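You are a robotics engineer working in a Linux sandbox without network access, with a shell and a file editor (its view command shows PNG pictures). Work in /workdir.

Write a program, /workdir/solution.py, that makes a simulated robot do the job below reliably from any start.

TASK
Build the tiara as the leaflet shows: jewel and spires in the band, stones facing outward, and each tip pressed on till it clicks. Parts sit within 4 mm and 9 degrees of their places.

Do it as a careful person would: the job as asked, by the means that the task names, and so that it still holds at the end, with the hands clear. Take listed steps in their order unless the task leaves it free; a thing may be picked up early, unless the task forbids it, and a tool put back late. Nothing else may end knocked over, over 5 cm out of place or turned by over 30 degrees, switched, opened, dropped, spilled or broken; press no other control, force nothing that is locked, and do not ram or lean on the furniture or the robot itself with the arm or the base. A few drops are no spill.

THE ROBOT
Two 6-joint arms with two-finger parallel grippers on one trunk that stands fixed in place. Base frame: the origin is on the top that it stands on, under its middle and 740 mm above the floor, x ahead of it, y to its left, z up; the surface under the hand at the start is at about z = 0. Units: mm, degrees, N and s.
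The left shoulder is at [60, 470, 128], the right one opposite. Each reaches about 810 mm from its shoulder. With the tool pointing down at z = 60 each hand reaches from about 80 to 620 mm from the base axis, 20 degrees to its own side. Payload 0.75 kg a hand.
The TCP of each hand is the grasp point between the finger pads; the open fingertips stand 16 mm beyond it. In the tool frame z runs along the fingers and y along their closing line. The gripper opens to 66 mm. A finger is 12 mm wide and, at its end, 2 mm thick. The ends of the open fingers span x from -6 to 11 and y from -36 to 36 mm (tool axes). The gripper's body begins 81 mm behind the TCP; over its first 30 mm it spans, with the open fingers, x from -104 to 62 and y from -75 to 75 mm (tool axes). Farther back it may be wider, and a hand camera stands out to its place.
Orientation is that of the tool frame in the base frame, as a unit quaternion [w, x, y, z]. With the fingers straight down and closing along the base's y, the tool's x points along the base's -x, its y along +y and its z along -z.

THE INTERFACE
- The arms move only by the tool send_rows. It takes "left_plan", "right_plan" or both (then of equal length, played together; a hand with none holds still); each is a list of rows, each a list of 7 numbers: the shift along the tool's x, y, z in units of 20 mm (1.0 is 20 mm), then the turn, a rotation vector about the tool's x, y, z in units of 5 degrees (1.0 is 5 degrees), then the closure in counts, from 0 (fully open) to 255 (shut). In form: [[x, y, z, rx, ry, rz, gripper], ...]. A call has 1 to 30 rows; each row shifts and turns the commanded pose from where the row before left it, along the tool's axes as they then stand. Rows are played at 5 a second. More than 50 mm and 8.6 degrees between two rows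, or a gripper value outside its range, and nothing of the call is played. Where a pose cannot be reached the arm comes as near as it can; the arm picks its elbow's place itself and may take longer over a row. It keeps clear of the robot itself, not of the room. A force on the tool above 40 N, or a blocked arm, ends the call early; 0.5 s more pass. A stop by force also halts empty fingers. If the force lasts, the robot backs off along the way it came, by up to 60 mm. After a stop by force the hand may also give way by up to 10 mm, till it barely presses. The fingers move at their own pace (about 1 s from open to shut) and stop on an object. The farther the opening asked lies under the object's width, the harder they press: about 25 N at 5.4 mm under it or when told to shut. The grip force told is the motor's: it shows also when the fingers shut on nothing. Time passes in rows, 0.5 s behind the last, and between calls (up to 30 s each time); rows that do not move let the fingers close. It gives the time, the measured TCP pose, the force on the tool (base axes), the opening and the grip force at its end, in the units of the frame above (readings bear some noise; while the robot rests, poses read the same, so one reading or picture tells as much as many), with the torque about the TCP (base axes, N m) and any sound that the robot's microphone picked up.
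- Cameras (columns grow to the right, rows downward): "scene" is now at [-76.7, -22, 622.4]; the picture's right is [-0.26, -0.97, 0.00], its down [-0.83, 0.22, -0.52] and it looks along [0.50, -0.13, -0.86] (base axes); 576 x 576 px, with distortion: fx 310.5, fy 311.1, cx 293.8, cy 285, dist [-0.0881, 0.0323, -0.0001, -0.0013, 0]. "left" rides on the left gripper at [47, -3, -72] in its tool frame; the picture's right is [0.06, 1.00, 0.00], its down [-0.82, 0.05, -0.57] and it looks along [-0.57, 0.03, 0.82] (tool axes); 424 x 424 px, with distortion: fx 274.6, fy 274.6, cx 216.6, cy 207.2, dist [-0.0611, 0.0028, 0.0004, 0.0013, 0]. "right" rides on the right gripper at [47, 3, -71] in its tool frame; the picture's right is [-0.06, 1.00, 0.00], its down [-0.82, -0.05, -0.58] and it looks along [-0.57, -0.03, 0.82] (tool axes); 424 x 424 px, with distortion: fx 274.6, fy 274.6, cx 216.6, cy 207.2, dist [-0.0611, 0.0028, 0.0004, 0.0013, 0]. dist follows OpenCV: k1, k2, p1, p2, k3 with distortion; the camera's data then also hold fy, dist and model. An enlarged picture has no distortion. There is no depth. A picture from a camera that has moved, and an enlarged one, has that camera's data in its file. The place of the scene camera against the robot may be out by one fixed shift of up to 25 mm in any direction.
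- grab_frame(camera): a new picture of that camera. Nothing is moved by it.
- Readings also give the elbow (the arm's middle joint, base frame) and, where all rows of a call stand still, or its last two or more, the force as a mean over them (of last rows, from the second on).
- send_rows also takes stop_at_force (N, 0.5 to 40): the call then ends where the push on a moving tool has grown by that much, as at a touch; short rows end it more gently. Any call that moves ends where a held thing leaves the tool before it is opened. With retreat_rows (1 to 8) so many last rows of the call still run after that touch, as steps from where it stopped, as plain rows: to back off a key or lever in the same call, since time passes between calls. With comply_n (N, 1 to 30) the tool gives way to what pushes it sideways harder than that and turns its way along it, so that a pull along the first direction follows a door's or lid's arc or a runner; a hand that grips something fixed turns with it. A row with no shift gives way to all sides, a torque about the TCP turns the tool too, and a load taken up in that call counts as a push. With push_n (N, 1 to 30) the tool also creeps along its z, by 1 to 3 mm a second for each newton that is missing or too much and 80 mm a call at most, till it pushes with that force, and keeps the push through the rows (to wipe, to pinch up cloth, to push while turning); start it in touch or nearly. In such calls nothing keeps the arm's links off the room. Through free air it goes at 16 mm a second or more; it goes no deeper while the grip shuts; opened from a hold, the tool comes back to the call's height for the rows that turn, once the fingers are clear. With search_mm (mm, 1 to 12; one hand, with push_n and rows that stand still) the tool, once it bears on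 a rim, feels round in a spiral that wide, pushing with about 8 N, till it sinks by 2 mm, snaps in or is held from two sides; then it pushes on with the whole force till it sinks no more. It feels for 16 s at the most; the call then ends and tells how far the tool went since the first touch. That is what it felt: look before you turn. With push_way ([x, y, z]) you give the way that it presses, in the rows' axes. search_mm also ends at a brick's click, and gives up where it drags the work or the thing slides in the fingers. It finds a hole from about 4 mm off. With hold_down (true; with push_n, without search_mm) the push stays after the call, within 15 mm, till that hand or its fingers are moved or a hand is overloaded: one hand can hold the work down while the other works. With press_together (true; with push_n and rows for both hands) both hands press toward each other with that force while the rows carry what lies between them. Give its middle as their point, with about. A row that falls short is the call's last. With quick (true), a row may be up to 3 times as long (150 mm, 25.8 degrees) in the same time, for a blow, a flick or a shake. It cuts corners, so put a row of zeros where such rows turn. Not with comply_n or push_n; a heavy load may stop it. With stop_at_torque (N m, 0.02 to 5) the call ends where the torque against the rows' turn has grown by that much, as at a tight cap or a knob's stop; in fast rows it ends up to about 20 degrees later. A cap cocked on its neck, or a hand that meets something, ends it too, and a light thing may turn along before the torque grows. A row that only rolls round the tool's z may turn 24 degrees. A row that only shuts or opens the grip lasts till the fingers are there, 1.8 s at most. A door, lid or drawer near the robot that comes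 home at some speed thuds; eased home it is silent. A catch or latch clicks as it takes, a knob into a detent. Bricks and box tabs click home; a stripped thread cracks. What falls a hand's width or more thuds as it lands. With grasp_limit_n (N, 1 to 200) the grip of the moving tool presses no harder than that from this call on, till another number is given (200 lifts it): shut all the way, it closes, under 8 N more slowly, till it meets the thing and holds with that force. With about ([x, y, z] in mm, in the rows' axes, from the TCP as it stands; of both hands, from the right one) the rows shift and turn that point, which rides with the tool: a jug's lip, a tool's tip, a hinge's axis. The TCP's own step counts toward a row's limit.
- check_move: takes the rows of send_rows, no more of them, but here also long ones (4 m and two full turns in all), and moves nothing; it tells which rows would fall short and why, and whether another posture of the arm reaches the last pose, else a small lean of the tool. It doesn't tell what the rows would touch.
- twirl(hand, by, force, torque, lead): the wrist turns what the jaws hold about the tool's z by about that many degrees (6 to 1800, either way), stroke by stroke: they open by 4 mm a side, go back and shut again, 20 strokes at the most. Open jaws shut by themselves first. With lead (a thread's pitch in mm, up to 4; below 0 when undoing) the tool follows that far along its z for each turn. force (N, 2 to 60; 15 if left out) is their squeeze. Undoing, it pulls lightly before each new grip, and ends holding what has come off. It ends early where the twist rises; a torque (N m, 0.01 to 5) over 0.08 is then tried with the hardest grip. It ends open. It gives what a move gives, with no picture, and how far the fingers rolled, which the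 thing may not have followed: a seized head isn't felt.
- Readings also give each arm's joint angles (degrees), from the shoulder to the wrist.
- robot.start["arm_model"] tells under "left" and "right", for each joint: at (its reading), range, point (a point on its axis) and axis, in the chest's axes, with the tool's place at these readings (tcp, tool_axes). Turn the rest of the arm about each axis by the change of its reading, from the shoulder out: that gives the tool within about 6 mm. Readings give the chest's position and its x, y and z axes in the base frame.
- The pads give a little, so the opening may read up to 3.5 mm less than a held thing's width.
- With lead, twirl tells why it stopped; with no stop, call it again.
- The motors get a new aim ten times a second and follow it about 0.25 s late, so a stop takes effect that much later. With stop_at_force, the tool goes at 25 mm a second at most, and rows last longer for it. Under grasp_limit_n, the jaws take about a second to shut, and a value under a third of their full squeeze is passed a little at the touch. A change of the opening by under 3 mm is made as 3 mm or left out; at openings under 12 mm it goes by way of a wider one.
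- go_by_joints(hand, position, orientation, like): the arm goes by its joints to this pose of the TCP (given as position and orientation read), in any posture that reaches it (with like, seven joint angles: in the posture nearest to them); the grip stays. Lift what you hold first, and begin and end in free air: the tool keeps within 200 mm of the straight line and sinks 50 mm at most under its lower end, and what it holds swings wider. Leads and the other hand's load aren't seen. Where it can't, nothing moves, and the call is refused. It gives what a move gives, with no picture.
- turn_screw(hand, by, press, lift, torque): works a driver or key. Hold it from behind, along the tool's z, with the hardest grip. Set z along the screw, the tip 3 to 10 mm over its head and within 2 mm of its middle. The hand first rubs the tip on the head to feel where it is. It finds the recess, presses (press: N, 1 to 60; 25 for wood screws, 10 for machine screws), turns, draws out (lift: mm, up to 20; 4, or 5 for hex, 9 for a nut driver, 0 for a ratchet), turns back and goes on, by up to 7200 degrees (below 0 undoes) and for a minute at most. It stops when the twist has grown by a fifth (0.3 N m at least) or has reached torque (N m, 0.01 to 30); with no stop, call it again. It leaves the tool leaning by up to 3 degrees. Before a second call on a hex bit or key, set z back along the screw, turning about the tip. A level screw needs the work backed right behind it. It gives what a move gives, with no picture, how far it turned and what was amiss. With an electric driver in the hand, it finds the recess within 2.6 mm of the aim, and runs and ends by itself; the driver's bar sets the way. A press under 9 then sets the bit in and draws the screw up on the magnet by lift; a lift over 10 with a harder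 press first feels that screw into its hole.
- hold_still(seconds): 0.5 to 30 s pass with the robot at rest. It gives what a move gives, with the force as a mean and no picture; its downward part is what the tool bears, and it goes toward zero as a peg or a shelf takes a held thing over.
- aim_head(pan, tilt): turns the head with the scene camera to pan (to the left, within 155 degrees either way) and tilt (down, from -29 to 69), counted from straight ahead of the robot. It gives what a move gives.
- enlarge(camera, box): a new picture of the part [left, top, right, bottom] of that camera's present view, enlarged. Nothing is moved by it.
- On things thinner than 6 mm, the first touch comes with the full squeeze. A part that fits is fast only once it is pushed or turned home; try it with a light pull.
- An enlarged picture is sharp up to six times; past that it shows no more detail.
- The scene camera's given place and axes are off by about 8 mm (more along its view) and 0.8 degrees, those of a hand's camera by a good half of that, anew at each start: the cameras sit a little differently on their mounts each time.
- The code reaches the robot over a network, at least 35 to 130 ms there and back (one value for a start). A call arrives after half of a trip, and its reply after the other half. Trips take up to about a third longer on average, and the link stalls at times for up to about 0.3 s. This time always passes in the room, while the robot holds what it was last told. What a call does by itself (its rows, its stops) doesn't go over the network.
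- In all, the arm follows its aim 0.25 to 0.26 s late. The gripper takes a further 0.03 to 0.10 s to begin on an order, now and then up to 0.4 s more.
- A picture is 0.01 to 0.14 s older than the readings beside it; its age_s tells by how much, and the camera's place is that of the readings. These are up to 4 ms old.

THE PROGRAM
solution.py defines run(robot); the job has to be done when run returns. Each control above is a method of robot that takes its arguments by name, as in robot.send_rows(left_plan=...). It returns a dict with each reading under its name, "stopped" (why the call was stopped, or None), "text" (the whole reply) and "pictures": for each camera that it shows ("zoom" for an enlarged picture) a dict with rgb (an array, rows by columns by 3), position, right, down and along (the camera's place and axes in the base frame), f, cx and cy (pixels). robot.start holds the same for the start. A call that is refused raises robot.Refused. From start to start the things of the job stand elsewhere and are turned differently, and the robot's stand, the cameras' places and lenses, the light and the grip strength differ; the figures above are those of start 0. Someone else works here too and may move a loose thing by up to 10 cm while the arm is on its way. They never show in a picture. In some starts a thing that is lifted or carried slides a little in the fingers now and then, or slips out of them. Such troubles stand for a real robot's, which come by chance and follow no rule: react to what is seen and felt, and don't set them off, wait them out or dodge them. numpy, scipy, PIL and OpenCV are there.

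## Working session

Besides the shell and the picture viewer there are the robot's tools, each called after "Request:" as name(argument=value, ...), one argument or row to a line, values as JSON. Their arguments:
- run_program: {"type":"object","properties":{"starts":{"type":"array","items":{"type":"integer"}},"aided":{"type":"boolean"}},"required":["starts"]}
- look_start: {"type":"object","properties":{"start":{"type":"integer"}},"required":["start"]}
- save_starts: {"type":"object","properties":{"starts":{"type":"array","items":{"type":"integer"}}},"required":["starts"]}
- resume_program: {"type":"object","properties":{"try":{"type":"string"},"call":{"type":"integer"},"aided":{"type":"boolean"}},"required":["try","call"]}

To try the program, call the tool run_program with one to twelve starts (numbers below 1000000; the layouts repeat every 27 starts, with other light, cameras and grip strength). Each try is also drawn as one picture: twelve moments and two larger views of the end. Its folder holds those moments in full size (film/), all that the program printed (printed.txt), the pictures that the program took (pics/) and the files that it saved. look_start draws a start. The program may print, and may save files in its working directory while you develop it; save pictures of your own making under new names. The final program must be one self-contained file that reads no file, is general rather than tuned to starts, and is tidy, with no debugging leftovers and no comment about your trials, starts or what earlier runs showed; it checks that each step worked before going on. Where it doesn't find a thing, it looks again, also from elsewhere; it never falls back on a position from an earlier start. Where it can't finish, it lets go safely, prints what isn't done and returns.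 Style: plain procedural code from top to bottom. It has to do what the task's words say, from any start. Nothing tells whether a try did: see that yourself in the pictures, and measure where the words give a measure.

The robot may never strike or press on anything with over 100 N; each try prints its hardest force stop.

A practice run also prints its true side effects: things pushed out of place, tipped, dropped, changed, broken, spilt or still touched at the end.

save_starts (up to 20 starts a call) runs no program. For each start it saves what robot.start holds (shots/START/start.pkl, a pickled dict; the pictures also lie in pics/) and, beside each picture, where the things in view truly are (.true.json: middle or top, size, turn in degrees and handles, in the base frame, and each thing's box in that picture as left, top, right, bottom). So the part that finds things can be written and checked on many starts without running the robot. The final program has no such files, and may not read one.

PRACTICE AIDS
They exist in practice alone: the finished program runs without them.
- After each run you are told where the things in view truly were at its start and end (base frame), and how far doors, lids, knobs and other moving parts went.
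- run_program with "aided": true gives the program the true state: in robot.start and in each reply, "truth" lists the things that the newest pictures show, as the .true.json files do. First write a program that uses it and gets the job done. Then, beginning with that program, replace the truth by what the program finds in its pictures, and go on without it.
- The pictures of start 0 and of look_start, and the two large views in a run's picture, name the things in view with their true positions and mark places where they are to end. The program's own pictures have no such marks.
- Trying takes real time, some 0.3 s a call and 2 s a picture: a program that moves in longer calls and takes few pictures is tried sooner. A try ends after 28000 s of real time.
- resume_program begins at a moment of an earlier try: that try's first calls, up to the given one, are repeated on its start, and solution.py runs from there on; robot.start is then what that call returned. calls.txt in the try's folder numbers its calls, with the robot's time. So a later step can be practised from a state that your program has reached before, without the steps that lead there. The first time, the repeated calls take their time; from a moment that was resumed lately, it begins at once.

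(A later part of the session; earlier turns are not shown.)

```bash
cd /workdir; cat src/60_move.py src/65_plan.py
```

```text
# ---------------------------------------------------------------- moving

RAISES = [(0, 0), (-7, -9), (-16, 0), (0, -20), (-24, -24)]
ROOM = 14.0
JOINT_LEVERS = np.array([9, 9, 7, 4, 4, 2])


def moving_things(cell, arm, q, opening=None):
    things = limbs(arm, q, opening)
    if arm.load:
        change = things[4].pose @ arm.hold @ inverse(arm.load.pose)
        things += [thing(part.name, change @ part.pose) for part in with_guests(cell, arm.load)]
    return things


def feasible(cell, arm, target, cloud, opening=None, margin=10.0):
    """Joint readings for this pose of the tool, if it is in easy reach and clear by the margin."""
    q = nominal_joints(arm, target)
    if q is None or joint_room(arm, q) < 0:
        return None
    q = joints_for(arm, target, q)
    if q is None or clearance(cell, moving_things(cell, arm, q, opening), cloud, margin) < margin:
        return None
    return q


def way_is_free(cell, arm, start, end, cloud, margin):
    """Whether the straight way in joint space keeps clear by the margin."""
    shares = np.linspace(0, 1, int(np.abs(end - start) @ JOINT_LEVERS / 22) + 3)[1:-1]
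    return all(clearance(cell, moving_things(cell, arm, start + share * (end - start)), cloud, margin) >= margin
               for share in sorted(shares, key=lambda share: share * len(shares) * 0.618 % 1))


def way_up(cell, arm, q, cloud):
    """Joint readings straight up from q till the arm is well clear, and the room that it has there."""
    path, room = [], []
    while q is not None and len(path) < 8 and max(room, default=0) < ROOM:
        path.append(q)
        room.append(clearance(cell, moving_things(cell, arm, q), cloud, ROOM))
        q = joints_for(arm, shifted(tool_of(arm, q), Z * 15), q)
        q = q if q is not None and joint_room(arm, q) > -8 else None
    return path[:np.argmax(room) + 1], max(room)


def route(cell, arm, start, goal, cloud, margin):
    """Joint readings that lead from start to goal, raising the arm on the way as far as need be."""
    if way_is_free(cell, arm, start, goal, cloud, margin):
        return [goal]
    lifted = [joints_for(arm, shifted(tool_of(arm, q), Z * rise), q) for q in (start, goal) for rise in (0, 35, 75, 125)]
    vias = [q + [0, shoulder, elbow, 0, 0, 0] for q in lifted if q is not None for shoulder, elbow in RAISES]
    nodes = [start, goal] + [q for q in vias if joint_room(arm, q) > -8
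                             and clearance(cell, moving_things(cell, arm, q), cloud, ROOM) >= ROOM]
    lengths = np.abs(np.array(nodes)[:, None] - nodes) @ JOINT_LEVERS + 40
    checked = set()
    while True:
        following = dijkstra(lengths, indices=1, return_predecessors=True)[1]
        if following[0] < 0:
            raise Trouble('no free way for the %s arm' % arm.name)
        path = [0]
        while path[-1] != 1:
            i, j = path[-1], following[path[-1]]
            if (i, j) not in checked and not way_is_free(cell, arm, nodes[i], nodes[j], cloud, margin):
                lengths[i, j] = lengths[j, i] = 0
                break
            checked.add((i, j))
            path.append(j)
        else:
            return [nodes[i] for i in path[1:]]


def travel(cell, arm, target, opening=None):
    """Takes the tool straight up till it is clear, over by a free way, and straight down to the target."""
    goal = joints_for(arm, target)
    if goal is None:
        raise Trouble('the %s arm is at the end of its reach' % arm.name)
    align_aim(cell, arm)
    cloud = obstacles(cell, arm)
    up, room_here = way_up(cell, arm, arm.q, cloud)
    if opening is not None and abs(opening - arm.opening) > 3:
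        if len(up) > 1:
            follow(cell, arm, up[1:], 8)
        set_grip(cell, arm, opening)
        up, room_here = way_up(cell, arm, arm.q, cloud)
    down, room_there = way_up(cell, arm, goal, cloud)
    over = route(cell, arm, up[-1], down[-1], cloud, min(room_here, room_there) - 3)
    follow(cell, arm, up[1:] + over + down[-2::-1], [8] * len(up[1:]) + [32] * len(over) + [8] * len(down[1:]))


def glide(cell, arm, target, stride=5.0, free=True, push=0.0):
    """Takes the tool along a straight line to the target."""
    path, here, q = [], tool_of(arm), arm.q
    gap = gap_between(here, target)
    for share in np.linspace(0, 1, int(np.abs(gap).max() / 15) + 2)[1:]:
        q = joints_for(arm, nudged(here, gap * share), q)
        if q is None:
            raise Trouble('the %s arm is at the end of its reach' % arm.name)
        path.append(q)
    follow(cell, arm, path, stride, free=free, push=push)


def home_in(cell, arm, target, point, tolerance, tries=6):
    """Corrects the tool's pose till this point of it is within the tolerance. Gives the error that is left."""
    for attempt in range(tries + 1):
        miss = carry(target, point) - carry(tool_of(arm), point)
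        if np.linalg.norm(miss) < tolerance * (1 + attempt / 8) or attempt == tries:
            note('home_in', attempt, miss)  #DBG
            return miss
        glide(cell, arm, target)


def set_grip(cell, arm, opening):
    play(cell, arm, [arm.aim], opening)


def facing(arm, point, azimuth, lean, distance, above=0.2):
    """The tool's pose from which its camera sees the point at this distance, this far above the picture's middle."""
    tool = tool_pose((0, 0, 0), azimuth, lean)
    return shifted(tool, point - carry(tool @ arm.mount, unit([0, -above, 1]) * distance))


def park(cell, arm):
    """Takes the arm out of the way, to where its camera watches the band."""
    band = cell.mats[BAND_MAT][:3, 3]
    cloud = obstacles(cell, arm)
    for x, z, lean in ((330, 190, 20), (350, 190, 8), (350, 230, 0), (310, 260, 0)):
        position = np.array([x, 340 if arm is cell.left else -440, z])
        target = tool_pose(position, azimuth_of(position - band), lean)
        q = feasible(cell, arm, target, cloud, FULL_OPENING)
        if q is not None:
            if np.abs(q - arm.q).max() > 2:
                travel(cell, arm, target, FULL_OPENING)
                loosen_mats(cell, (2, 0.2, 0.2))
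                calibrate(cell, look(cell, arm, band, 330))
            return
    raise Trouble('no place to park the %s arm' % arm.name)


def look_from_all(cell, point, span):
    """Enlarged pictures of the point from every camera that faces it."""
    views = []
    for arm in (*cell.arms, None):
        p = carry(inverse(camera_pose(cell, arm)), point)
        if np.abs(p[:2]).max() < 0.72 * p[2] or arm is None:
            views.append(look(cell, arm, point, span))
    return views


# ---------------------------------------------------------------- choosing grasps
# A grasp is the tool's pose in the part's frame, with the opening on the way in, a merit of its own,
# how much deeper the fingers may sink if the table lets them, and the limit of their squeeze in newtons.
# Ease tells how well a pose of the tool suits fine work: it runs up to EASY, and below zero it won't do.

EASY = 5.0
BAND_ROOM = 112.0
FULL_SQUEEZE = 200
PAD = np.array([3.55, 0, 12.7])
SPINS = [pose(turn=Z * angle) for angle in range(0, 360, 15)]


def grasp_at(point, azimuth, lean, opening, merit, touch=PAD, sink=0.0, squeeze=FULL_SQUEEZE):
    return Record(tool=tool_pose(point, azimuth, lean) @ pose(-touch), opening=opening, merit=merit, sink=sink,
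                  squeeze=squeeze)


def edge_grasps(part):
    """Light grasps by the edges for a flat part that lies: the fingers' lower corners go down beside it.

    Slanting fingers hold only where it is widest; elsewhere they would wedge it out.
    """
    up, blade = np.sign(part.pose[2, 0]), HEIGHTS[part.name] - PIN - 13.8
    slanting, square = (35, 45, 55, 62, 75, 90, 110, 130), (75, 90, 105)
    stations = [(26, 24.8, 0, slanting)] if part.name == 'front jewel' else \
        [(13.8 + 0.39 * blade, 21, 0, slanting), (13.8 + 0.7 * blade, 16, -2.5, square)]
    return [grasp_at((up * (5 * abs(np.cos(slant * RAD)) - 1), 0, z - 3.5 * np.sin(2 * slant * RAD)),
                     90 - 90 * up * side, side * slant, width + room, merit + room / 8 + min(slant, 180 - slant) / 40,
                     FINGER_END, 2.0, 7)
            for z, width, merit, slants in stations + [(6, 9.2, -1.5, square)] for side in (1, -1) for room in (10, 6)
            for slant in slants]


def grasps_for(part):
    if part.name == 'band':
        walls = [(22 * k, 72, 5, -abs(abs(k) - 2) / 8) for k in (-4, -3, -2, -1, 1, 2, 3, 4)] + \
            [(azimuth, 73.5, 3.5, -2) for azimuth in (-111, 111)]
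        return [grasp_at(radius * heading(azimuth) + z * Z, azimuth + side, lean, opening,
                         merit + opening / 20 - abs(lean) / 30, FINGER_END)
                for azimuth, radius, z, merit in walls for side in (90, -90) for lean in (0, 20, -20, 35, -35)
                for opening in (26, 17)]
    if part.name in TIPS:
        return [grasp_at(Z * HEAD, azimuth, sign * lean, opening, sign * 0.3 + opening / 6 - abs(lean - 20) / 60)
                for azimuth, sign in ((0, 1), (180, -1)) for opening in (24, 19)
                for lean in (0, 15, 25, 35, 45, 52, 60, 75, 90, 105, 120, 135, 150)]
    if abs(part.pose[2, 2]) < 0.8:
        return edge_grasps(part)
    stations = [((2.5, 0, 27), 22, 0)] if part.name == 'front jewel' else \
        [(Z * (HEIGHTS[part.name] - depth), 16, merit) for depth, merit in ((23, 1), (16, 0))]
    return [grasp_at(point, side, lean, opening, merit - abs(lean - 20) / 25)
            for point, opening, merit in stations for side in (90, -90) for lean in (-35, -20, 0, 15, 25, 35, 45, 55)]


def tight_grasps():
    """Grasps for a tip that is hemmed in: by the very ends of the fingers, off its middle, or by its two ends."""
    across = [grasp_at((0, aside, HEAD + along), azimuth, sign * lean, 20, 0.6 * depth - abs(along) / 6 - abs(aside) / 4,
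                       FINGER_END - Z * depth)
              for azimuth, sign in ((0, 1), (180, -1)) for lean in (0, 30, 60, 75, 90, 105, 120, 150)
              for depth in (0.3, 1.6) for aside in (0, -2, 2) for along in (0, -4.5, 4.5)]
    ends = [Record(tool=pose(Z * (8.3 + aside), X * side) @ pose(Z * depth - FINGER_END),
                   opening=opening, merit=0.6 * depth - 1.5 + opening / 20, sink=0.0, squeeze=FULL_SQUEEZE)
            for side in (90, -90) for depth in (1.2, 2.8) for opening in (28, 22) for aside in (0, -1, 1)]
    return across + ends


def alike_poses(part, at):
    """The poses in which the part looks as it does in this one."""
    if part.name not in TIPS:
        return [at]
    level = frame(at[:3, 3], Z + X / 100, at[:3, 2]) if abs(at[2, 2]) < 0.98 else frame(at[:3, 3], X, at[:3, 2])
    return [level @ spin for spin in SPINS]


def reach_ease(arm, target):
    """The ease of the joints at this pose of the tool and a little above it."""
    if target[2, 2] > -0.45 or abs(target[2, 1]) > 0.52:
        return -1.0
    ease = EASY - 6 * max(abs(target[2, 1]) - 0.05, 0) - 5 * max(target[2, 2] + 0.9, 0)
    for rise in (0, 30):
        q = nominal_joints(arm, shifted(target, Z * rise))
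        if q is None:
            return -1.0
        ease = min(ease, (joint_room(arm, q) - 2) / 3, (q[2] - 22) / 10, (q[4] - 12) / 7)
    return ease


def best_pose(cell, arm, places, grasp, cloud, least):
    """Of these poses of the part, the one where the grasp is easiest, as (ease, pose), if that is over least."""
    best = (least, None)
    for ease, k in sorted(((reach_ease(arm, at @ grasp.tool), k) for k, at in enumerate(places)), reverse=True):
        if ease <= best[0] + 0.2 * (best[1] is not None):
            break
        q = joints_for(arm, places[k] @ grasp.tool)
        if q is not None:
            body = limbs(arm, q, grasp.opening)
            ease = min(ease, 2 * clearance(cell, body[:2], cloud, 2) + 1.5)
            if ease > best[0]:
                ease = min(ease, (clearance(cell, body[2:], cloud, 16) - 4) / 2)
            if ease > best[0]:
                best = (ease, places[k])
    return best


def plan_move(cell, part, goals, least=0.3, grasps=None):
    """The best way for an arm to take the part to one of the goals, or None. After setbacks it varies its choice."""
    best = None
    starts = alike_poses(part, part.pose)
    goals = [at for goal in goals for at in alike_poses(part, goal)]
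    cloud = cloud_of(others_than(cell, part))
    around = np.vstack([cloud, cloud_of(with_guests(cell, part)[1:])])
    grasps = grasps or grasps_for(part)
    for arm in cell.arms[::-1]:
        whims = np.random.default_rng([cell.setbacks, len(arm.name)]).normal(size=len(grasps))
        merits = [grasp.merit for grasp in grasps] + whims * 0.6 * np.clip(cell.setbacks - 1, 0, 2)
        for k in np.argsort(-merits):
            need = max(least, best.worth - merits[k] + 0.05) if best else least
            if need >= EASY:
                break
            at_start, start = best_pose(cell, arm, starts, grasps[k], around, need)
            at_goal, goal = (0, None) if start is None else best_pose(cell, arm, goals, grasps[k], cloud, need)
            if goal is not None:
                ease = min(at_start, at_goal)
                best = Record(part=part, arm=arm, grasp=grasps[k], start=start, goal=goal, ease=ease,
                              worth=ease + merits[k])
    return best


def loose(cell, name):
    return [part for part in cell.parts if part.name == name and part.socket is None and not part.missing]


def built_in(cell, name, socket):
    return next((part for part in cell.parts if part.name == name and part.socket == socket and not part.missing), None)


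def seat_in(cell, socket):
    return cell.band.pose @ SOCKETS[socket] @ pose(Z * SEAT)


def seat_on(spire):
    return spire.pose @ pose(Z * (HEIGHTS[spire.name] - PIN))


def worth(plan):
    return plan.worth if plan else -9.0


def plan_insertion(cell, name, socket):
    """Plans for the part that suits this socket best, with an eye to its twin and the opposite socket."""
    parts = loose(cell, name)
    plans = [plan_move(cell, part, [seat_in(cell, socket)]) for part in parts]
    if len(parts) == 2 and all(plans):
        twins = [worth(plan_move(cell, part, [seat_in(cell, -socket)])) for part in parts[::-1]]
        return plans[np.argmax(np.minimum([plan.worth for plan in plans], twins))]
    return max(plans, key=worth, default=None)


def ease_of_building(cell, at):
    """How easily the jewel and the spires that are still loose could be put in, with the band at this pose."""
    copies = {id(part): Record(**vars(part)) for part in cell.parts
              if part.name not in TIPS or part.host is not None}
    for part in copies.values():
        part.host = copies.get(id(part.host), part.host)
    trial = Record(**vars(cell) | {'parts': list(copies.values()), 'band': copies[id(cell.band)]})
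    put(trial, trial.band, at)
    eases = [EASY]
    for name, socket in INSERTIONS:
        if not built_in(trial, name, socket):
            plan = plan_insertion(trial, name, socket)
            eases.append(plan.ease if plan else -1)
            if plan:
                plan.part.pose, plan.part.socket = plan.goal, socket
    return min(eases) + np.mean(eases) / 2


def free_spots(cell, part, middle, span):
    """A few level places near the middle where the part can be put down with room around it."""
    radius = HEIGHTS[part.name] / 2 + 8
    spots = table_spots(cell, middle, span, 10)
    rims = np.array([spots + radius * heading(azimuth) for azimuth in range(0, 360, 45)])
    spots = spots[(np.ptp(ground(cell, rims), axis=0) == 0)
                  & np.all([distance_to(wall, rims).min(0) > 15 for wall in cell.walls], axis=0)
                  & (np.linalg.norm(spots - cell.site[:3, 3], axis=1) > BAND_ROOM + radius)]
    room = cKDTree(cloud_of(others_than(cell, part))[:, :2]).query(spots[:, :2])[0]
    merits = np.minimum(room, radius + 16) - 0.08 * np.linalg.norm(spots - middle, axis=1) - 99 * (room < radius)
    chosen = []
    for spot in spots[np.argsort(-merits)]:
        if len(chosen) < 3 and all(np.linalg.norm(spot - other) > 2 * radius for other in chosen):
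            chosen.append(spot)
    return chosen


def plan_standing_up(cell, part):
    """Plans to put a flat part that lies into a free holder."""
    seats = [holder.pose @ pose(Z * HOLDER_SEAT, Z * turn) for holder in free_holders(cell) for turn in (0, 180)]
    return plan_move(cell, part, seats, 0.3 if part.laid_out else 1.2)


def plan_laying_flat(cell, part):
    """Plans to put a flat part down so that it can be stood up from there."""
    now, handy = part.pose, []
    rests = [lying(cell, part.name, spot, azimuth, now[2, 0] > 0).pose
             for spot in free_spots(cell, part, cell.mats[SPIRE_MAT][:3, 3] * [0.8, 1, 0] - 60 * Y, 620)
             for azimuth in range(0, 360, 40)]
    for part.pose in rests:
        plan = plan_standing_up(cell, part)
        if plan and plan.ease > 1.8:
            handy.append(part.pose)
    part.pose = now
    return plan_move(cell, part, handy, 1.0) or plan_move(cell, part, handy + rests, 0.05)


def plan_laying_out(cell, tip):
    """Plans to put a tip down where it is easy to take, if possible so that it can go on a spire from there."""
    spots = free_spots(cell, tip, cell.right.links[0][:3, 3] * [1, 1, 0] + 300 * heading(27), 340)
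    tilt = np.arccos(np.clip(tip.pose[2, 2], -1, 1)) / RAD
    cloud, slanted = cloud_of(others_than(cell, tip)), grasp_at(Z * HEAD, 0, 45, 24, 0)
    if tilt < 45:
        handy = [at_rest(cell, tip.name, spot, 0, 0).pose for spot in spots]
    else:
        flat = [at_rest(cell, tip.name, spot, 90, azimuth).pose for spot in spots for azimuth in range(0, 360, 30)]
        handy = [at for at in flat if best_pose(cell, cell.right, alike_poses(tip, at), slanted, cloud, 2.5)[0] > 2.5]
    anyhow = [at_rest(cell, tip.name, spot, tilt, azimuth).pose
              for spot in spots[:1] + free_spots(cell, tip, 230 * X, 300)[:1] for azimuth in range(0, 360, 60)]
    return (plan_move(cell, tip, handy, 1.5) or plan_move(cell, tip, handy[:4] + anyhow[:6], 1.5)
            or plan_move(cell, tip, handy[:2] + anyhow, 0.05, grasps_for(tip) + tight_grasps()))
```

```bash
cd /workdir; cat src/20_cam.py src/30_cal.py src/40_fit.py
```

```text
# ---------------------------------------------------------------- cameras

def project(view, points):
    p = carry(inverse(view.pose), points)
    return p[..., :2] / np.maximum(p[..., 2:], 1) * view.f + view.centre


def rays(view, pixels):
    flat = (np.asarray(pixels, float) - view.centre) / view.f
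    return unit(np.concatenate([flat, np.ones_like(flat[..., :1])], -1) @ view.pose[:3, :3].T)


def on_level(view, pixels, z):
    """Where the lines of sight through these pixels meet the level plane at height z."""
    ray, eye = rays(view, pixels), view.pose[:3, 3]
    return eye + ray * (z - eye[2]) / np.minimum(ray[..., 2:], -1e-3)


def sample(image, pixels):
    flat = np.asarray(pixels, np.float32).reshape(-1, 2)
    width = min(len(flat), 1024) or 1
    grid = np.vstack([flat, np.zeros((-len(flat) % width + width, 2), np.float32)]).reshape(-1, width, 2)
    values = cv2.remap(image, grid, None, cv2.INTER_LINEAR, borderMode=cv2.BORDER_REPLICATE)
    return values.reshape(-1, *image.shape[2:])[:len(flat)].reshape(np.shape(pixels)[:-1] + image.shape[2:])


def in_picture(view, pixels, margin=4):
    return ((pixels > margin) & (pixels < len(view.rgb) - 1 - margin)).all(-1)


def camera_pose(cell, arm, q=None):
    """Where the arm's camera truly is; with no arm, the scene camera."""
    return cell.scene_pose if arm is None else tool_of(arm, q) @ arm.mount


def look(cell, arm, point=None, span=0.0):
    """A picture without distortion: the whole view, or enlarged to span mm around a point."""
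    name = arm.name if arm else 'scene'
    lens = cell.robot.start['pictures'][name]
    size = len(lens['rgb'])
    box = [0, 0, size, size]
    if point is not None:
        p = carry(inverse(camera_pose(cell, arm)), point)
        flat = p[:2] / max(p[2], 1)
        radius = min(flat @ flat, 1.5)
        middle = flat * (1 + lens['dist'][0] * radius + lens['dist'][1] * radius ** 2) * lens['f']
        half = np.clip(span / 2 * lens['f'] / max(p[2], 1), size / 12, size / 2)
        middle = np.clip(middle + [lens['cx'], lens['cy']], half, size - half)
        box = [int(round(edge)) for edge in (*(middle - half), *(middle + half))]
    picture = cell.robot.enlarge(camera=name, box=box)['pictures']['zoom']
    view = Record(arm=arm, rgb=np.asarray(picture['rgb'], np.float32), f=picture['f'], q=None, gradients=None,
                  centre=np.array([picture['cx'], picture['cy']]), wood=wood_hue(np.asarray(lens['rgb']) + 6.0))
    if arm:
        view.q = joints_for(Record(bent_links=arm.links), picture_pose(picture) @ inverse(arm.given_mount), arm.q)
        view.q = arm.q if view.q is None else view.q
    view.pose = camera_pose(cell, arm, view.q)
    view.limbs = [limb for each in cell.arms for limb in limbs(each) if each is not arm or limb.name == 'finger']
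    log_view(cell, view)  #DBG
    return view


def wood_hue(rgb):
    """The blueness of the table's wood, the least blue of the bright things in a wide picture, and its brightness."""
    blue, light = np.log(rgb[..., 2] / rgb[..., 0]), rgb.mean(2)
    bright = light >= min(80, np.percentile(light, 90))
    wood = np.percentile(blue[bright], 10)
    return wood, np.median(light[bright & (blue <= wood + 0.1)])


def hue_maps(view):
    """How much bluer than the table's wood each pixel is, and how bright against that wood."""
    rgb = cv2.GaussianBlur(view.rgb, (0, 0), 1.0) + 6
    blue, light = wood_hue(rgb)
    return np.log(rgb[..., 2] / rgb[..., 0]) - blue, rgb.mean(2) / light


def colours(view):
    """For each pixel, from 0 to 1: whether it is pink, and whether it is white or silver."""
    red, green, blue = np.log(cv2.GaussianBlur(view.rgb, (0, 0), 1.0) + 6).transpose(2, 0, 1)
    pink = np.clip(np.minimum(red - green - 0.3, red + blue - 2 * green - 0.1) / 0.2, 0, 1)
    bluer = blue - red - view.wood[0]
    lighter = green - np.log(view.wood[1])
    pale = np.clip(np.min([bluer - 0.08, 0.75 - bluer, lighter - bluer + 1.2], axis=0) / 0.12, 0, 1)
    return np.dstack([pink, pale * (1 - pink)])


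# ---------------------------------------------------------------- calibration
# One Kalman filter holds the places of the three mats, the scene camera's error and, for each arm,
# a small shift and turn at every joint, at the tool and at the camera. It is fed with the mats' edges.

MAT_TOP = 8.0
MAT_HALF_SIZES = np.array([[105.9, 90.9], [105.9, 95.9], [105.9, 75.9]])
SPIRE_MAT, BAND_MAT, TIP_MAT = range(3)
ERRORS_AT = {'scene': slice(9, 15), 'left': slice(15, 63), 'right': slice(63, 111)}


def start_filter(cell):
    spread = np.tile([0.35] * 3 + [0.06] * 3, (8, 1))
    spread[0] = [0.9] * 3 + [0.4] * 3
    spread[7] = [4.0] * 3 + [0.35] * 3
    for joint, axis in enumerate(JOINT_AXES):
        spread[joint, 3:] += axis * (0.45 if joint < 3 else 2.0)
    cell.state = np.zeros(111)
    cell.covariance = np.diag(np.r_[[30, 30, 3] * 3, [15] * 3, [0.8] * 3, spread.ravel(), spread.ravel()] ** 2)
    use_state(cell, cell.state)


def use_state(cell, state):
    cell.state = state
    cell.mats = [pose((x, y, MAT_TOP), Z * yaw) for x, y, yaw in state[:9].reshape(3, 3)]
    cell.scene_pose = cell.scene_given @ pose(*state[9:15].reshape(2, 3))
    for arm in cell.arms:
        errors = [pose(*error) for error in state[ERRORS_AT[arm.name]].reshape(8, 2, 3)]
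        arm.bent_links = [link @ error for link, error in zip(arm.links, errors)]
        arm.mount = arm.given_mount @ errors[7]


def loosen_mats(cell, shifts):
    """Tells the filter that the mats, which are loose, may have slid by about so much each."""
    cell.covariance = cell.covariance + np.diag(np.r_[np.outer(shifts, (1, 1, 0.3)).ravel(), 0 * cell.state[9:]]) ** 2


def camera_sensitivity(cell, view):
    """How the camera of this view shifts and turns with each number of the filter's state."""
    frames = [view.pose] if view.arm is None else chain(view.arm.bent_links, view.q) + [view.pose]
    blocks = []
    for f in frames:
        axes = f[:3, :3]
        blocks.append(np.block([[axes, np.cross(axes.T, view.pose[:3, 3] - f[:3, 3]).T * RAD], [0 * axes, axes]]))
    matrix = np.zeros((6, len(cell.state)))
    matrix[:, ERRORS_AT[view.arm.name if view.arm else 'scene']] = np.hstack(blocks)
    return matrix


def pixel_rates(view, points, normals, pivot):
    """How far the points move along their normals in the picture when they shift, or turn about the pivot."""
    p = carry(inverse(view.pose), points)
    inward = -(normals * p[:, :2]).sum(1) / p[:, 2]
    rate = np.column_stack([normals, inward]) @ view.pose[:3, :3].T * view.f / p[:, 2:]
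    return np.hstack([rate, np.cross(points - pivot, rate) * RAD])


def felt_mask(view):
    blue, light = hue_maps(view)
    return (blue > 0.45) & (light < 0.68) & (light > 0.15), (blue < 0.25) & (light > 0.28)


def felt_border(view):
    """Pixels where felt meets wood, with their normals toward the wood."""
    felt, wood = felt_mask(view)
    felt = cv2.morphologyEx(felt.astype(np.uint8), cv2.MORPH_OPEN, np.ones((3, 3)))
    outlines = cv2.findContours(felt, cv2.RETR_EXTERNAL, cv2.CHAIN_APPROX_NONE)[0]
    pixels = np.vstack([np.zeros((1, 2))] + [line[::2, 0] for line in outlines if len(line) > 60])
    soft = cv2.GaussianBlur(felt.astype(np.float32), (0, 0), 2.5)
    normals = -unit(sample(np.dstack([cv2.Sobel(soft, -1, 1, 0), cv2.Sobel(soft, -1, 0, 1)]), pixels))
    steps = np.arange(-3, 4.01, 0.5)
    red = sample(cv2.GaussianBlur(view.rgb[..., 0], (0, 0), 0.8), pixels[:, None] + steps[:, None] * normals[:, None])
    slope = red[:, 2:] - red[:, :-2]
    weight = np.maximum(slope - 0.6 * slope.max(1, keepdims=True), 0) + 1e-9
    pixels = pixels + normals * ((weight * steps[1:-1]).sum(1) / weight.sum(1))[:, None]
    keep = in_picture(view, pixels, 6) & (slope.max(1) > 8) & (np.abs(steps[1:-1][slope.argmax(1)] - 0.5) < 2.6)
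    keep &= sample(wood.astype(np.float32), pixels + 2.5 * normals) > 0.4
    return pixels[keep], normals[keep]


def border_misses(cell, view, pixels, normals, reach):
    """Pairs border pixels with the mats' sides: their distances, and how these change with camera and mats."""
    corners = np.array([[1, 1, 0], [-1, 1, 0], [-1, -1, 0], [1, -1, 0]])
    starts = np.array([carry(mat, corners * [*half, 0]) for mat, half in zip(cell.mats, MAT_HALF_SIZES)])
    sides = (np.roll(starts, -1, 1) - starts).reshape(-1, 3)
    starts = starts.reshape(-1, 3)
    share = ((on_level(view, pixels, MAT_TOP)[:, None] - starts) * sides).sum(2) / (sides ** 2).sum(1)
    nearest = starts + np.clip(share, 0, 1)[..., None] * sides
    seen = project(view, nearest)
    outward = unit(project(view, nearest + sides / 500) - seen) @ [[0, 1], [-1, 0]]
    distance = np.linalg.norm(pixels[:, None] - seen, axis=2) + 1e3 * ((outward * normals[:, None]).sum(2) < 0.85)
    index = np.flatnonzero(distance.min(1) < reach)
    side = distance[index].argmin(1)
    points, outward = nearest[index, side], outward[index, side]
    by_mats = np.zeros((len(index), len(cell.state)))
    for m, mat in enumerate(cell.mats):
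        rates = pixel_rates(view, points, outward, mat[:3, 3])[:, [0, 1, 5]]
        by_mats[:, 3 * m:3 * m + 3] = rates * (side // 4 == m)[:, None]
    misses = ((pixels[index] - seen[index, side]) * outward).sum(1)
    return misses, -pixel_rates(view, points, outward, view.pose[:3, 3]), by_mats


def calibrate(cell, view, reaches=(60, 40, 25, 15, 8, 4, 2.5, 1.5, 1.2)):
    """Updates the filter with the mats' edges in this view, if they fit. Tells whether they did."""
    pixels, normals = felt_border(view)
    spots = on_level(view, pixels, MAT_TOP)
    near = np.any([(np.abs(carry(inverse(mat), spots)[:, :2]) < half + 60).all(1)
                   for mat, half in zip(cell.mats, MAT_HALF_SIZES)], axis=0)
    pixels, normals = pixels[near], normals[near]
    if len(pixels) < 60:
        return False
    prior, count = cell.state, len(cell.state)
    information = np.zeros((count + 6, count + 6))
    information[:count, :count] = np.linalg.inv(cell.covariance)
    information[count:, count:] = np.diag(np.array([0.15] * 3 + [0.02] * 3) ** -2.0)
    change = np.zeros(count + 6)
    for reach in reaches:
        view.pose = nudged(camera_pose(cell, view.arm, view.q), change[count:])
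        misses, by_camera, by_mats = border_misses(cell, view, pixels, normals, reach)
        rows = np.hstack([by_camera @ camera_sensitivity(cell, view) + by_mats, by_camera])
        noise = max(reach / 3, 0.6)
        weights = 1 / (noise ** 2 + 4 * misses ** 2)
        total = information + rows.T @ (rows * weights[:, None])
        change = np.linalg.solve(total, rows.T @ (weights * (misses + rows @ change)))
        use_state(cell, prior + change[:count])
    surprise = change @ information @ change
    good = len(misses) > max(50, 0.55 * len(pixels)) and surprise < 45
    note('cal', view.arm and view.arm.name, len(misses), len(pixels), 'rms %.2f surprise %.1f' % (misses.std() if len(misses) else 0, surprise), good)  #DBG
    if good:
        cell.covariance = np.linalg.inv(total)[:count, :count]
    else:
        use_state(cell, prior)
    view.pose = camera_pose(cell, view.arm, view.q)
    return good


def top_view(view, image, z, x_range, y_range, grain=1.0):
    """The image laid out on the level plane at height z, with the base coordinates of its cells."""
    x, y = np.meshgrid(np.arange(*x_range, grain), np.arange(*y_range, grain), indexing='ij')
    points = np.dstack([x, y, np.full_like(x, z)])
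    pixels = project(view, points)
    inside = in_picture(view, pixels, 1)
    return sample(image, pixels) * inside.reshape(inside.shape + (1,) * (image.ndim - 2)), points


def find_mats(cell):
    """Finds the three felt mats, which lie side by side, in the scene picture."""
    view = look(cell, None)
    felt, points = top_view(view, felt_mask(view)[0].astype(np.float32), MAT_TOP, (20, 560), (-650, 350))
    felt = cv2.morphologyEx((felt > 0.5).astype(np.uint8), cv2.MORPH_OPEN, np.ones((3, 3)))
    felt = cv2.morphologyEx(felt, cv2.MORPH_CLOSE, np.ones((11, 11)))
    count, labels, stats, _ = cv2.connectedComponentsWithStats(felt)
    found = []
    for label in 1 + np.argsort(-stats[1:, cv2.CC_STAT_AREA]):
        (x, y), sides, yaw = cv2.minAreaRect(points[labels == label][:, :2].astype(np.float32))
        if 120 < min(sides) and max(sides) < 250 and len(found) < 3:
            found.append([x, y, (yaw + 45) % 90 - 45])
    if len(found) < 3:
        return False
    use_state(cell, np.r_[np.ravel(sorted(found, key=lambda mat: -mat[1])), cell.state[9:]])
    return calibrate(cell, view, (12, 8, 5, 3, 2, 1.5, 1.2))


# ---------------------------------------------------------------- finding a known shape by its edges

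def hidden(points, eye, things, margin):
    """Which points the things, grown by the margin, hide from the eye."""
    result = np.zeros(len(points), bool)
    if not len(points):
        return result
    middle = points.mean(0)
    axis, radius = unit(middle - eye), np.linalg.norm(points - middle, axis=1).max()
    for thing in things:
        offset = carry(thing.pose, thing.shape.middle) - eye
        if np.linalg.norm(offset - axis * (offset @ axis)) > radius + np.linalg.norm(thing.shape.half):
            continue
        back = inverse(thing.pose)
        local, source = carry(back, points), carry(back, eye)
        sight = unit(local - source)
        for solid in thing.shape.solids:
            near = np.flatnonzero(np.linalg.norm(np.cross(sight, solid.middle - source), axis=1) < solid.radius + 2)
            if len(near):
                at_point = local[near] @ solid.planes[:, :3].T + solid.planes[:, 3] - margin
                slope = solid.planes[:, :3] @ source + solid.planes[:, 3] - margin - at_point + 1e-9
                crossing = -at_point / slope
                enter = np.where(slope < 0, crossing, 0).max(1)
                result[near] |= np.maximum(enter, 0) < np.where(slope > 0, crossing, 1).min(1).clip(None, 1)
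    return result


def visible_edges(view, thing, others):
    """Indices of the thing's edge points that should show in this view."""
    form, eye = thing.shape, view.pose[:3, 3]
    facing = (form.faces * unit(carry(inverse(thing.pose), eye) - form.points)[:, None]).sum(2)
    index = np.flatnonzero((facing.max(1) > 0) & ((facing.min(1) < 0) | form.crease))
    index = index[in_picture(view, project(view, carry(thing.pose, form.points[index])))]
    index = index[::len(index) // 700 + 1]
    points = carry(thing.pose, form.points[index])
    return index[~hidden(points, eye, [thing], -0.03) & ~hidden(points, eye, others + view.limbs, 0.3)]


def edge_peaks(view, pixels, normals, reach):
    """The strength (0 to 1) and the exact offset of edges along each pixel's normal, at every whole offset."""
    if view.gradients is None:
        soft = cv2.GaussianBlur(np.sqrt(view.rgb + 10) * 22, (0, 0), 0.9)
        gx, gy = cv2.Sobel(soft, -1, 1, 0) / 8, cv2.Sobel(soft, -1, 0, 1) / 8
        view.gradients = np.dstack([(gx * gx).mean(2), (gx * gy).mean(2), (gy * gy).mean(2)])
    steps = np.arange(-reach - 1, reach + 2)
    xx, xy, yy = sample(view.gradients, pixels[:, None] + steps[:, None] * normals[:, None]).transpose(2, 0, 1)
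    nx, ny = normals.T[..., None]
    across = np.maximum(xx * nx * nx + 2 * xy * nx * ny + yy * ny * ny, 0)
    clarity = np.clip((across - 4 * (xx + yy - across)) / (across + 12), 0, 1)[:, 1:-1]
    before, here, after = (np.sqrt(across[:, k:len(steps) - 2 + k]) for k in range(3))
    offsets = steps[1:-1] + np.clip((after - before) / (4 * here - 2 * before - 2 * after + 1e-6), -0.5, 0.5)
    return clarity * (here > before) * (here >= after), offsets


def edge_table(views, thing, indices, spread, slack, reach=None):
    """Edges near the thing's outline in all views, and how the outline moves with each unknown."""
    rates, places = [], []
    for k, (view, index) in enumerate(zip(views, indices)):
        points = carry(thing.pose, thing.shape.points[index])
        pixels = project(view, points)
        ahead = project(view, points + 0.1 * thing.shape.tangents[index] @ thing.pose[:3, :3].T)
        normals = unit(ahead - pixels) @ [[0, 1], [-1, 0]]
        rate = np.zeros((len(index), spread.shape[1] + 2 * len(views)))
        rate[:, :spread.shape[1]] = pixel_rates(view, points, normals, thing.pose[:3, 3]) @ spread
        scale = view.f / np.linalg.norm(thing.pose[:3, 3] - view.pose[:3, 3])
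        rate[:, spread.shape[1] + 2 * k:][:, :2] = normals * scale * slack
        rates.append(rate)
        places.append((view, pixels, normals))
    rates = np.vstack(rates)
    reach = reach or int(min(3 * np.linalg.norm(rates, axis=1).max() + 4, 90))
    strengths, offsets = zip(*[edge_peaks(*place, reach) for place in places])
    return rates, np.vstack(strengths), np.vstack(offsets)


def settle(rates, strengths, offsets, guess, base, widths):
    """Pulls the outline onto the nearest edges. The unknowns count from base, in units of their spread."""
    rows = np.arange(len(rates))
    for width in widths:
        misses = offsets - (rates @ guess)[:, None]
        fitness = strengths * np.exp(-0.5 * (misses / width) ** 2)
        best = fitness.argmax(1)
        weights = fitness[rows, best] / (2 * width ** 2 + 1)
        total = rates.T @ (rates * weights[:, None]) + np.eye(len(guess))
        guess = guess + np.linalg.solve(total, rates.T @ (weights * misses[rows, best]) - guess - base)
    return guess, fitness.max(1), total


def freedom(axes, shifts, turns, pivot=(0, 0, 0)):
    """The ways in which a pose may be off: shifts along and turns about the axes, round a pivot offset from it."""
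    axes = axes[:3, :3]
    return np.block([[axes * shifts, np.cross(pivot, axes.T).T * RAD * turns], [0 * axes, axes * turns]])


def fit(views, thing, others, spread, slack=0.15):
    """Moves the thing to where its edges show in the views. Gives the share of them that is borne out."""
    others, thing.support = [each for each in others if each is not thing], 0.0
    indices = [visible_edges(view, thing, others) for view in views]
    if sum(map(len, indices)) < 12:
        return 0.0
    rates, strengths, offsets = edge_table(views, thing, indices, spread, slack)
    reach, size = strengths.shape[1] // 2, rates.shape[1]
    width = max(reach / 14, 1.2)
    few = np.arange(0, len(rates), len(rates) // 200 + 1)
    blurred = np.minimum(gaussian_filter1d(strengths[few], width, axis=1) * width * 2.5, 1)
    blurred[:, [0, -1]] = 0
    guesses = np.random.default_rng(0).normal(size=(3000, size)) * np.linspace(0, 1.3, 3000)[:, None] ** 0.25
    columns = np.clip(np.rint(guesses @ rates[few].T).astype(int) + reach, 0, 2 * reach)
    scores = blurred[np.arange(len(few)), columns].mean(1)
    trials = [settle(rates, strengths, offsets, guesses[k], 0, np.geomspace(2 * width, 1.2, 6))
              for k in [0, *np.argsort(-scores)[:7]]]
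    step = max(trials, key=lambda trial: trial[1].mean() - 0.002 * trial[0] @ trial[0])[0]
    start, unknowns, count = thing.pose, np.zeros(size), spread.shape[1]
    for widths in ((2.5, 1.8, 1.3), (1.5, 1.1, 1.0)):
        unknowns[:count] += step[:count]
        thing.pose = nudged(start, spread @ unknowns[:count])
        indices = [visible_edges(view, thing, others) for view in views]
        if sum(map(len, indices)) < 12:
            return 0.0
        table = edge_table(views, thing, indices, spread, slack, int(6 + 40 * slack))
        step, fitness, total = settle(*table, step * (np.arange(size) >= count), unknowns, widths)
    thing.pose = nudged(start, spread @ (unknowns + step)[:count])
    for view, slip in zip(views, step[count:].reshape(-1, 2) * slack):
        view.slip = slip
    thing.doubt = spread @ np.linalg.inv(total)[:count, :count] @ spread.T
    thing.support = (fitness - 0.25).sum()
    log_fit(views, thing, indices, fitness, start, step[count:] * slack)  #DBG
    return fitness.mean()
```

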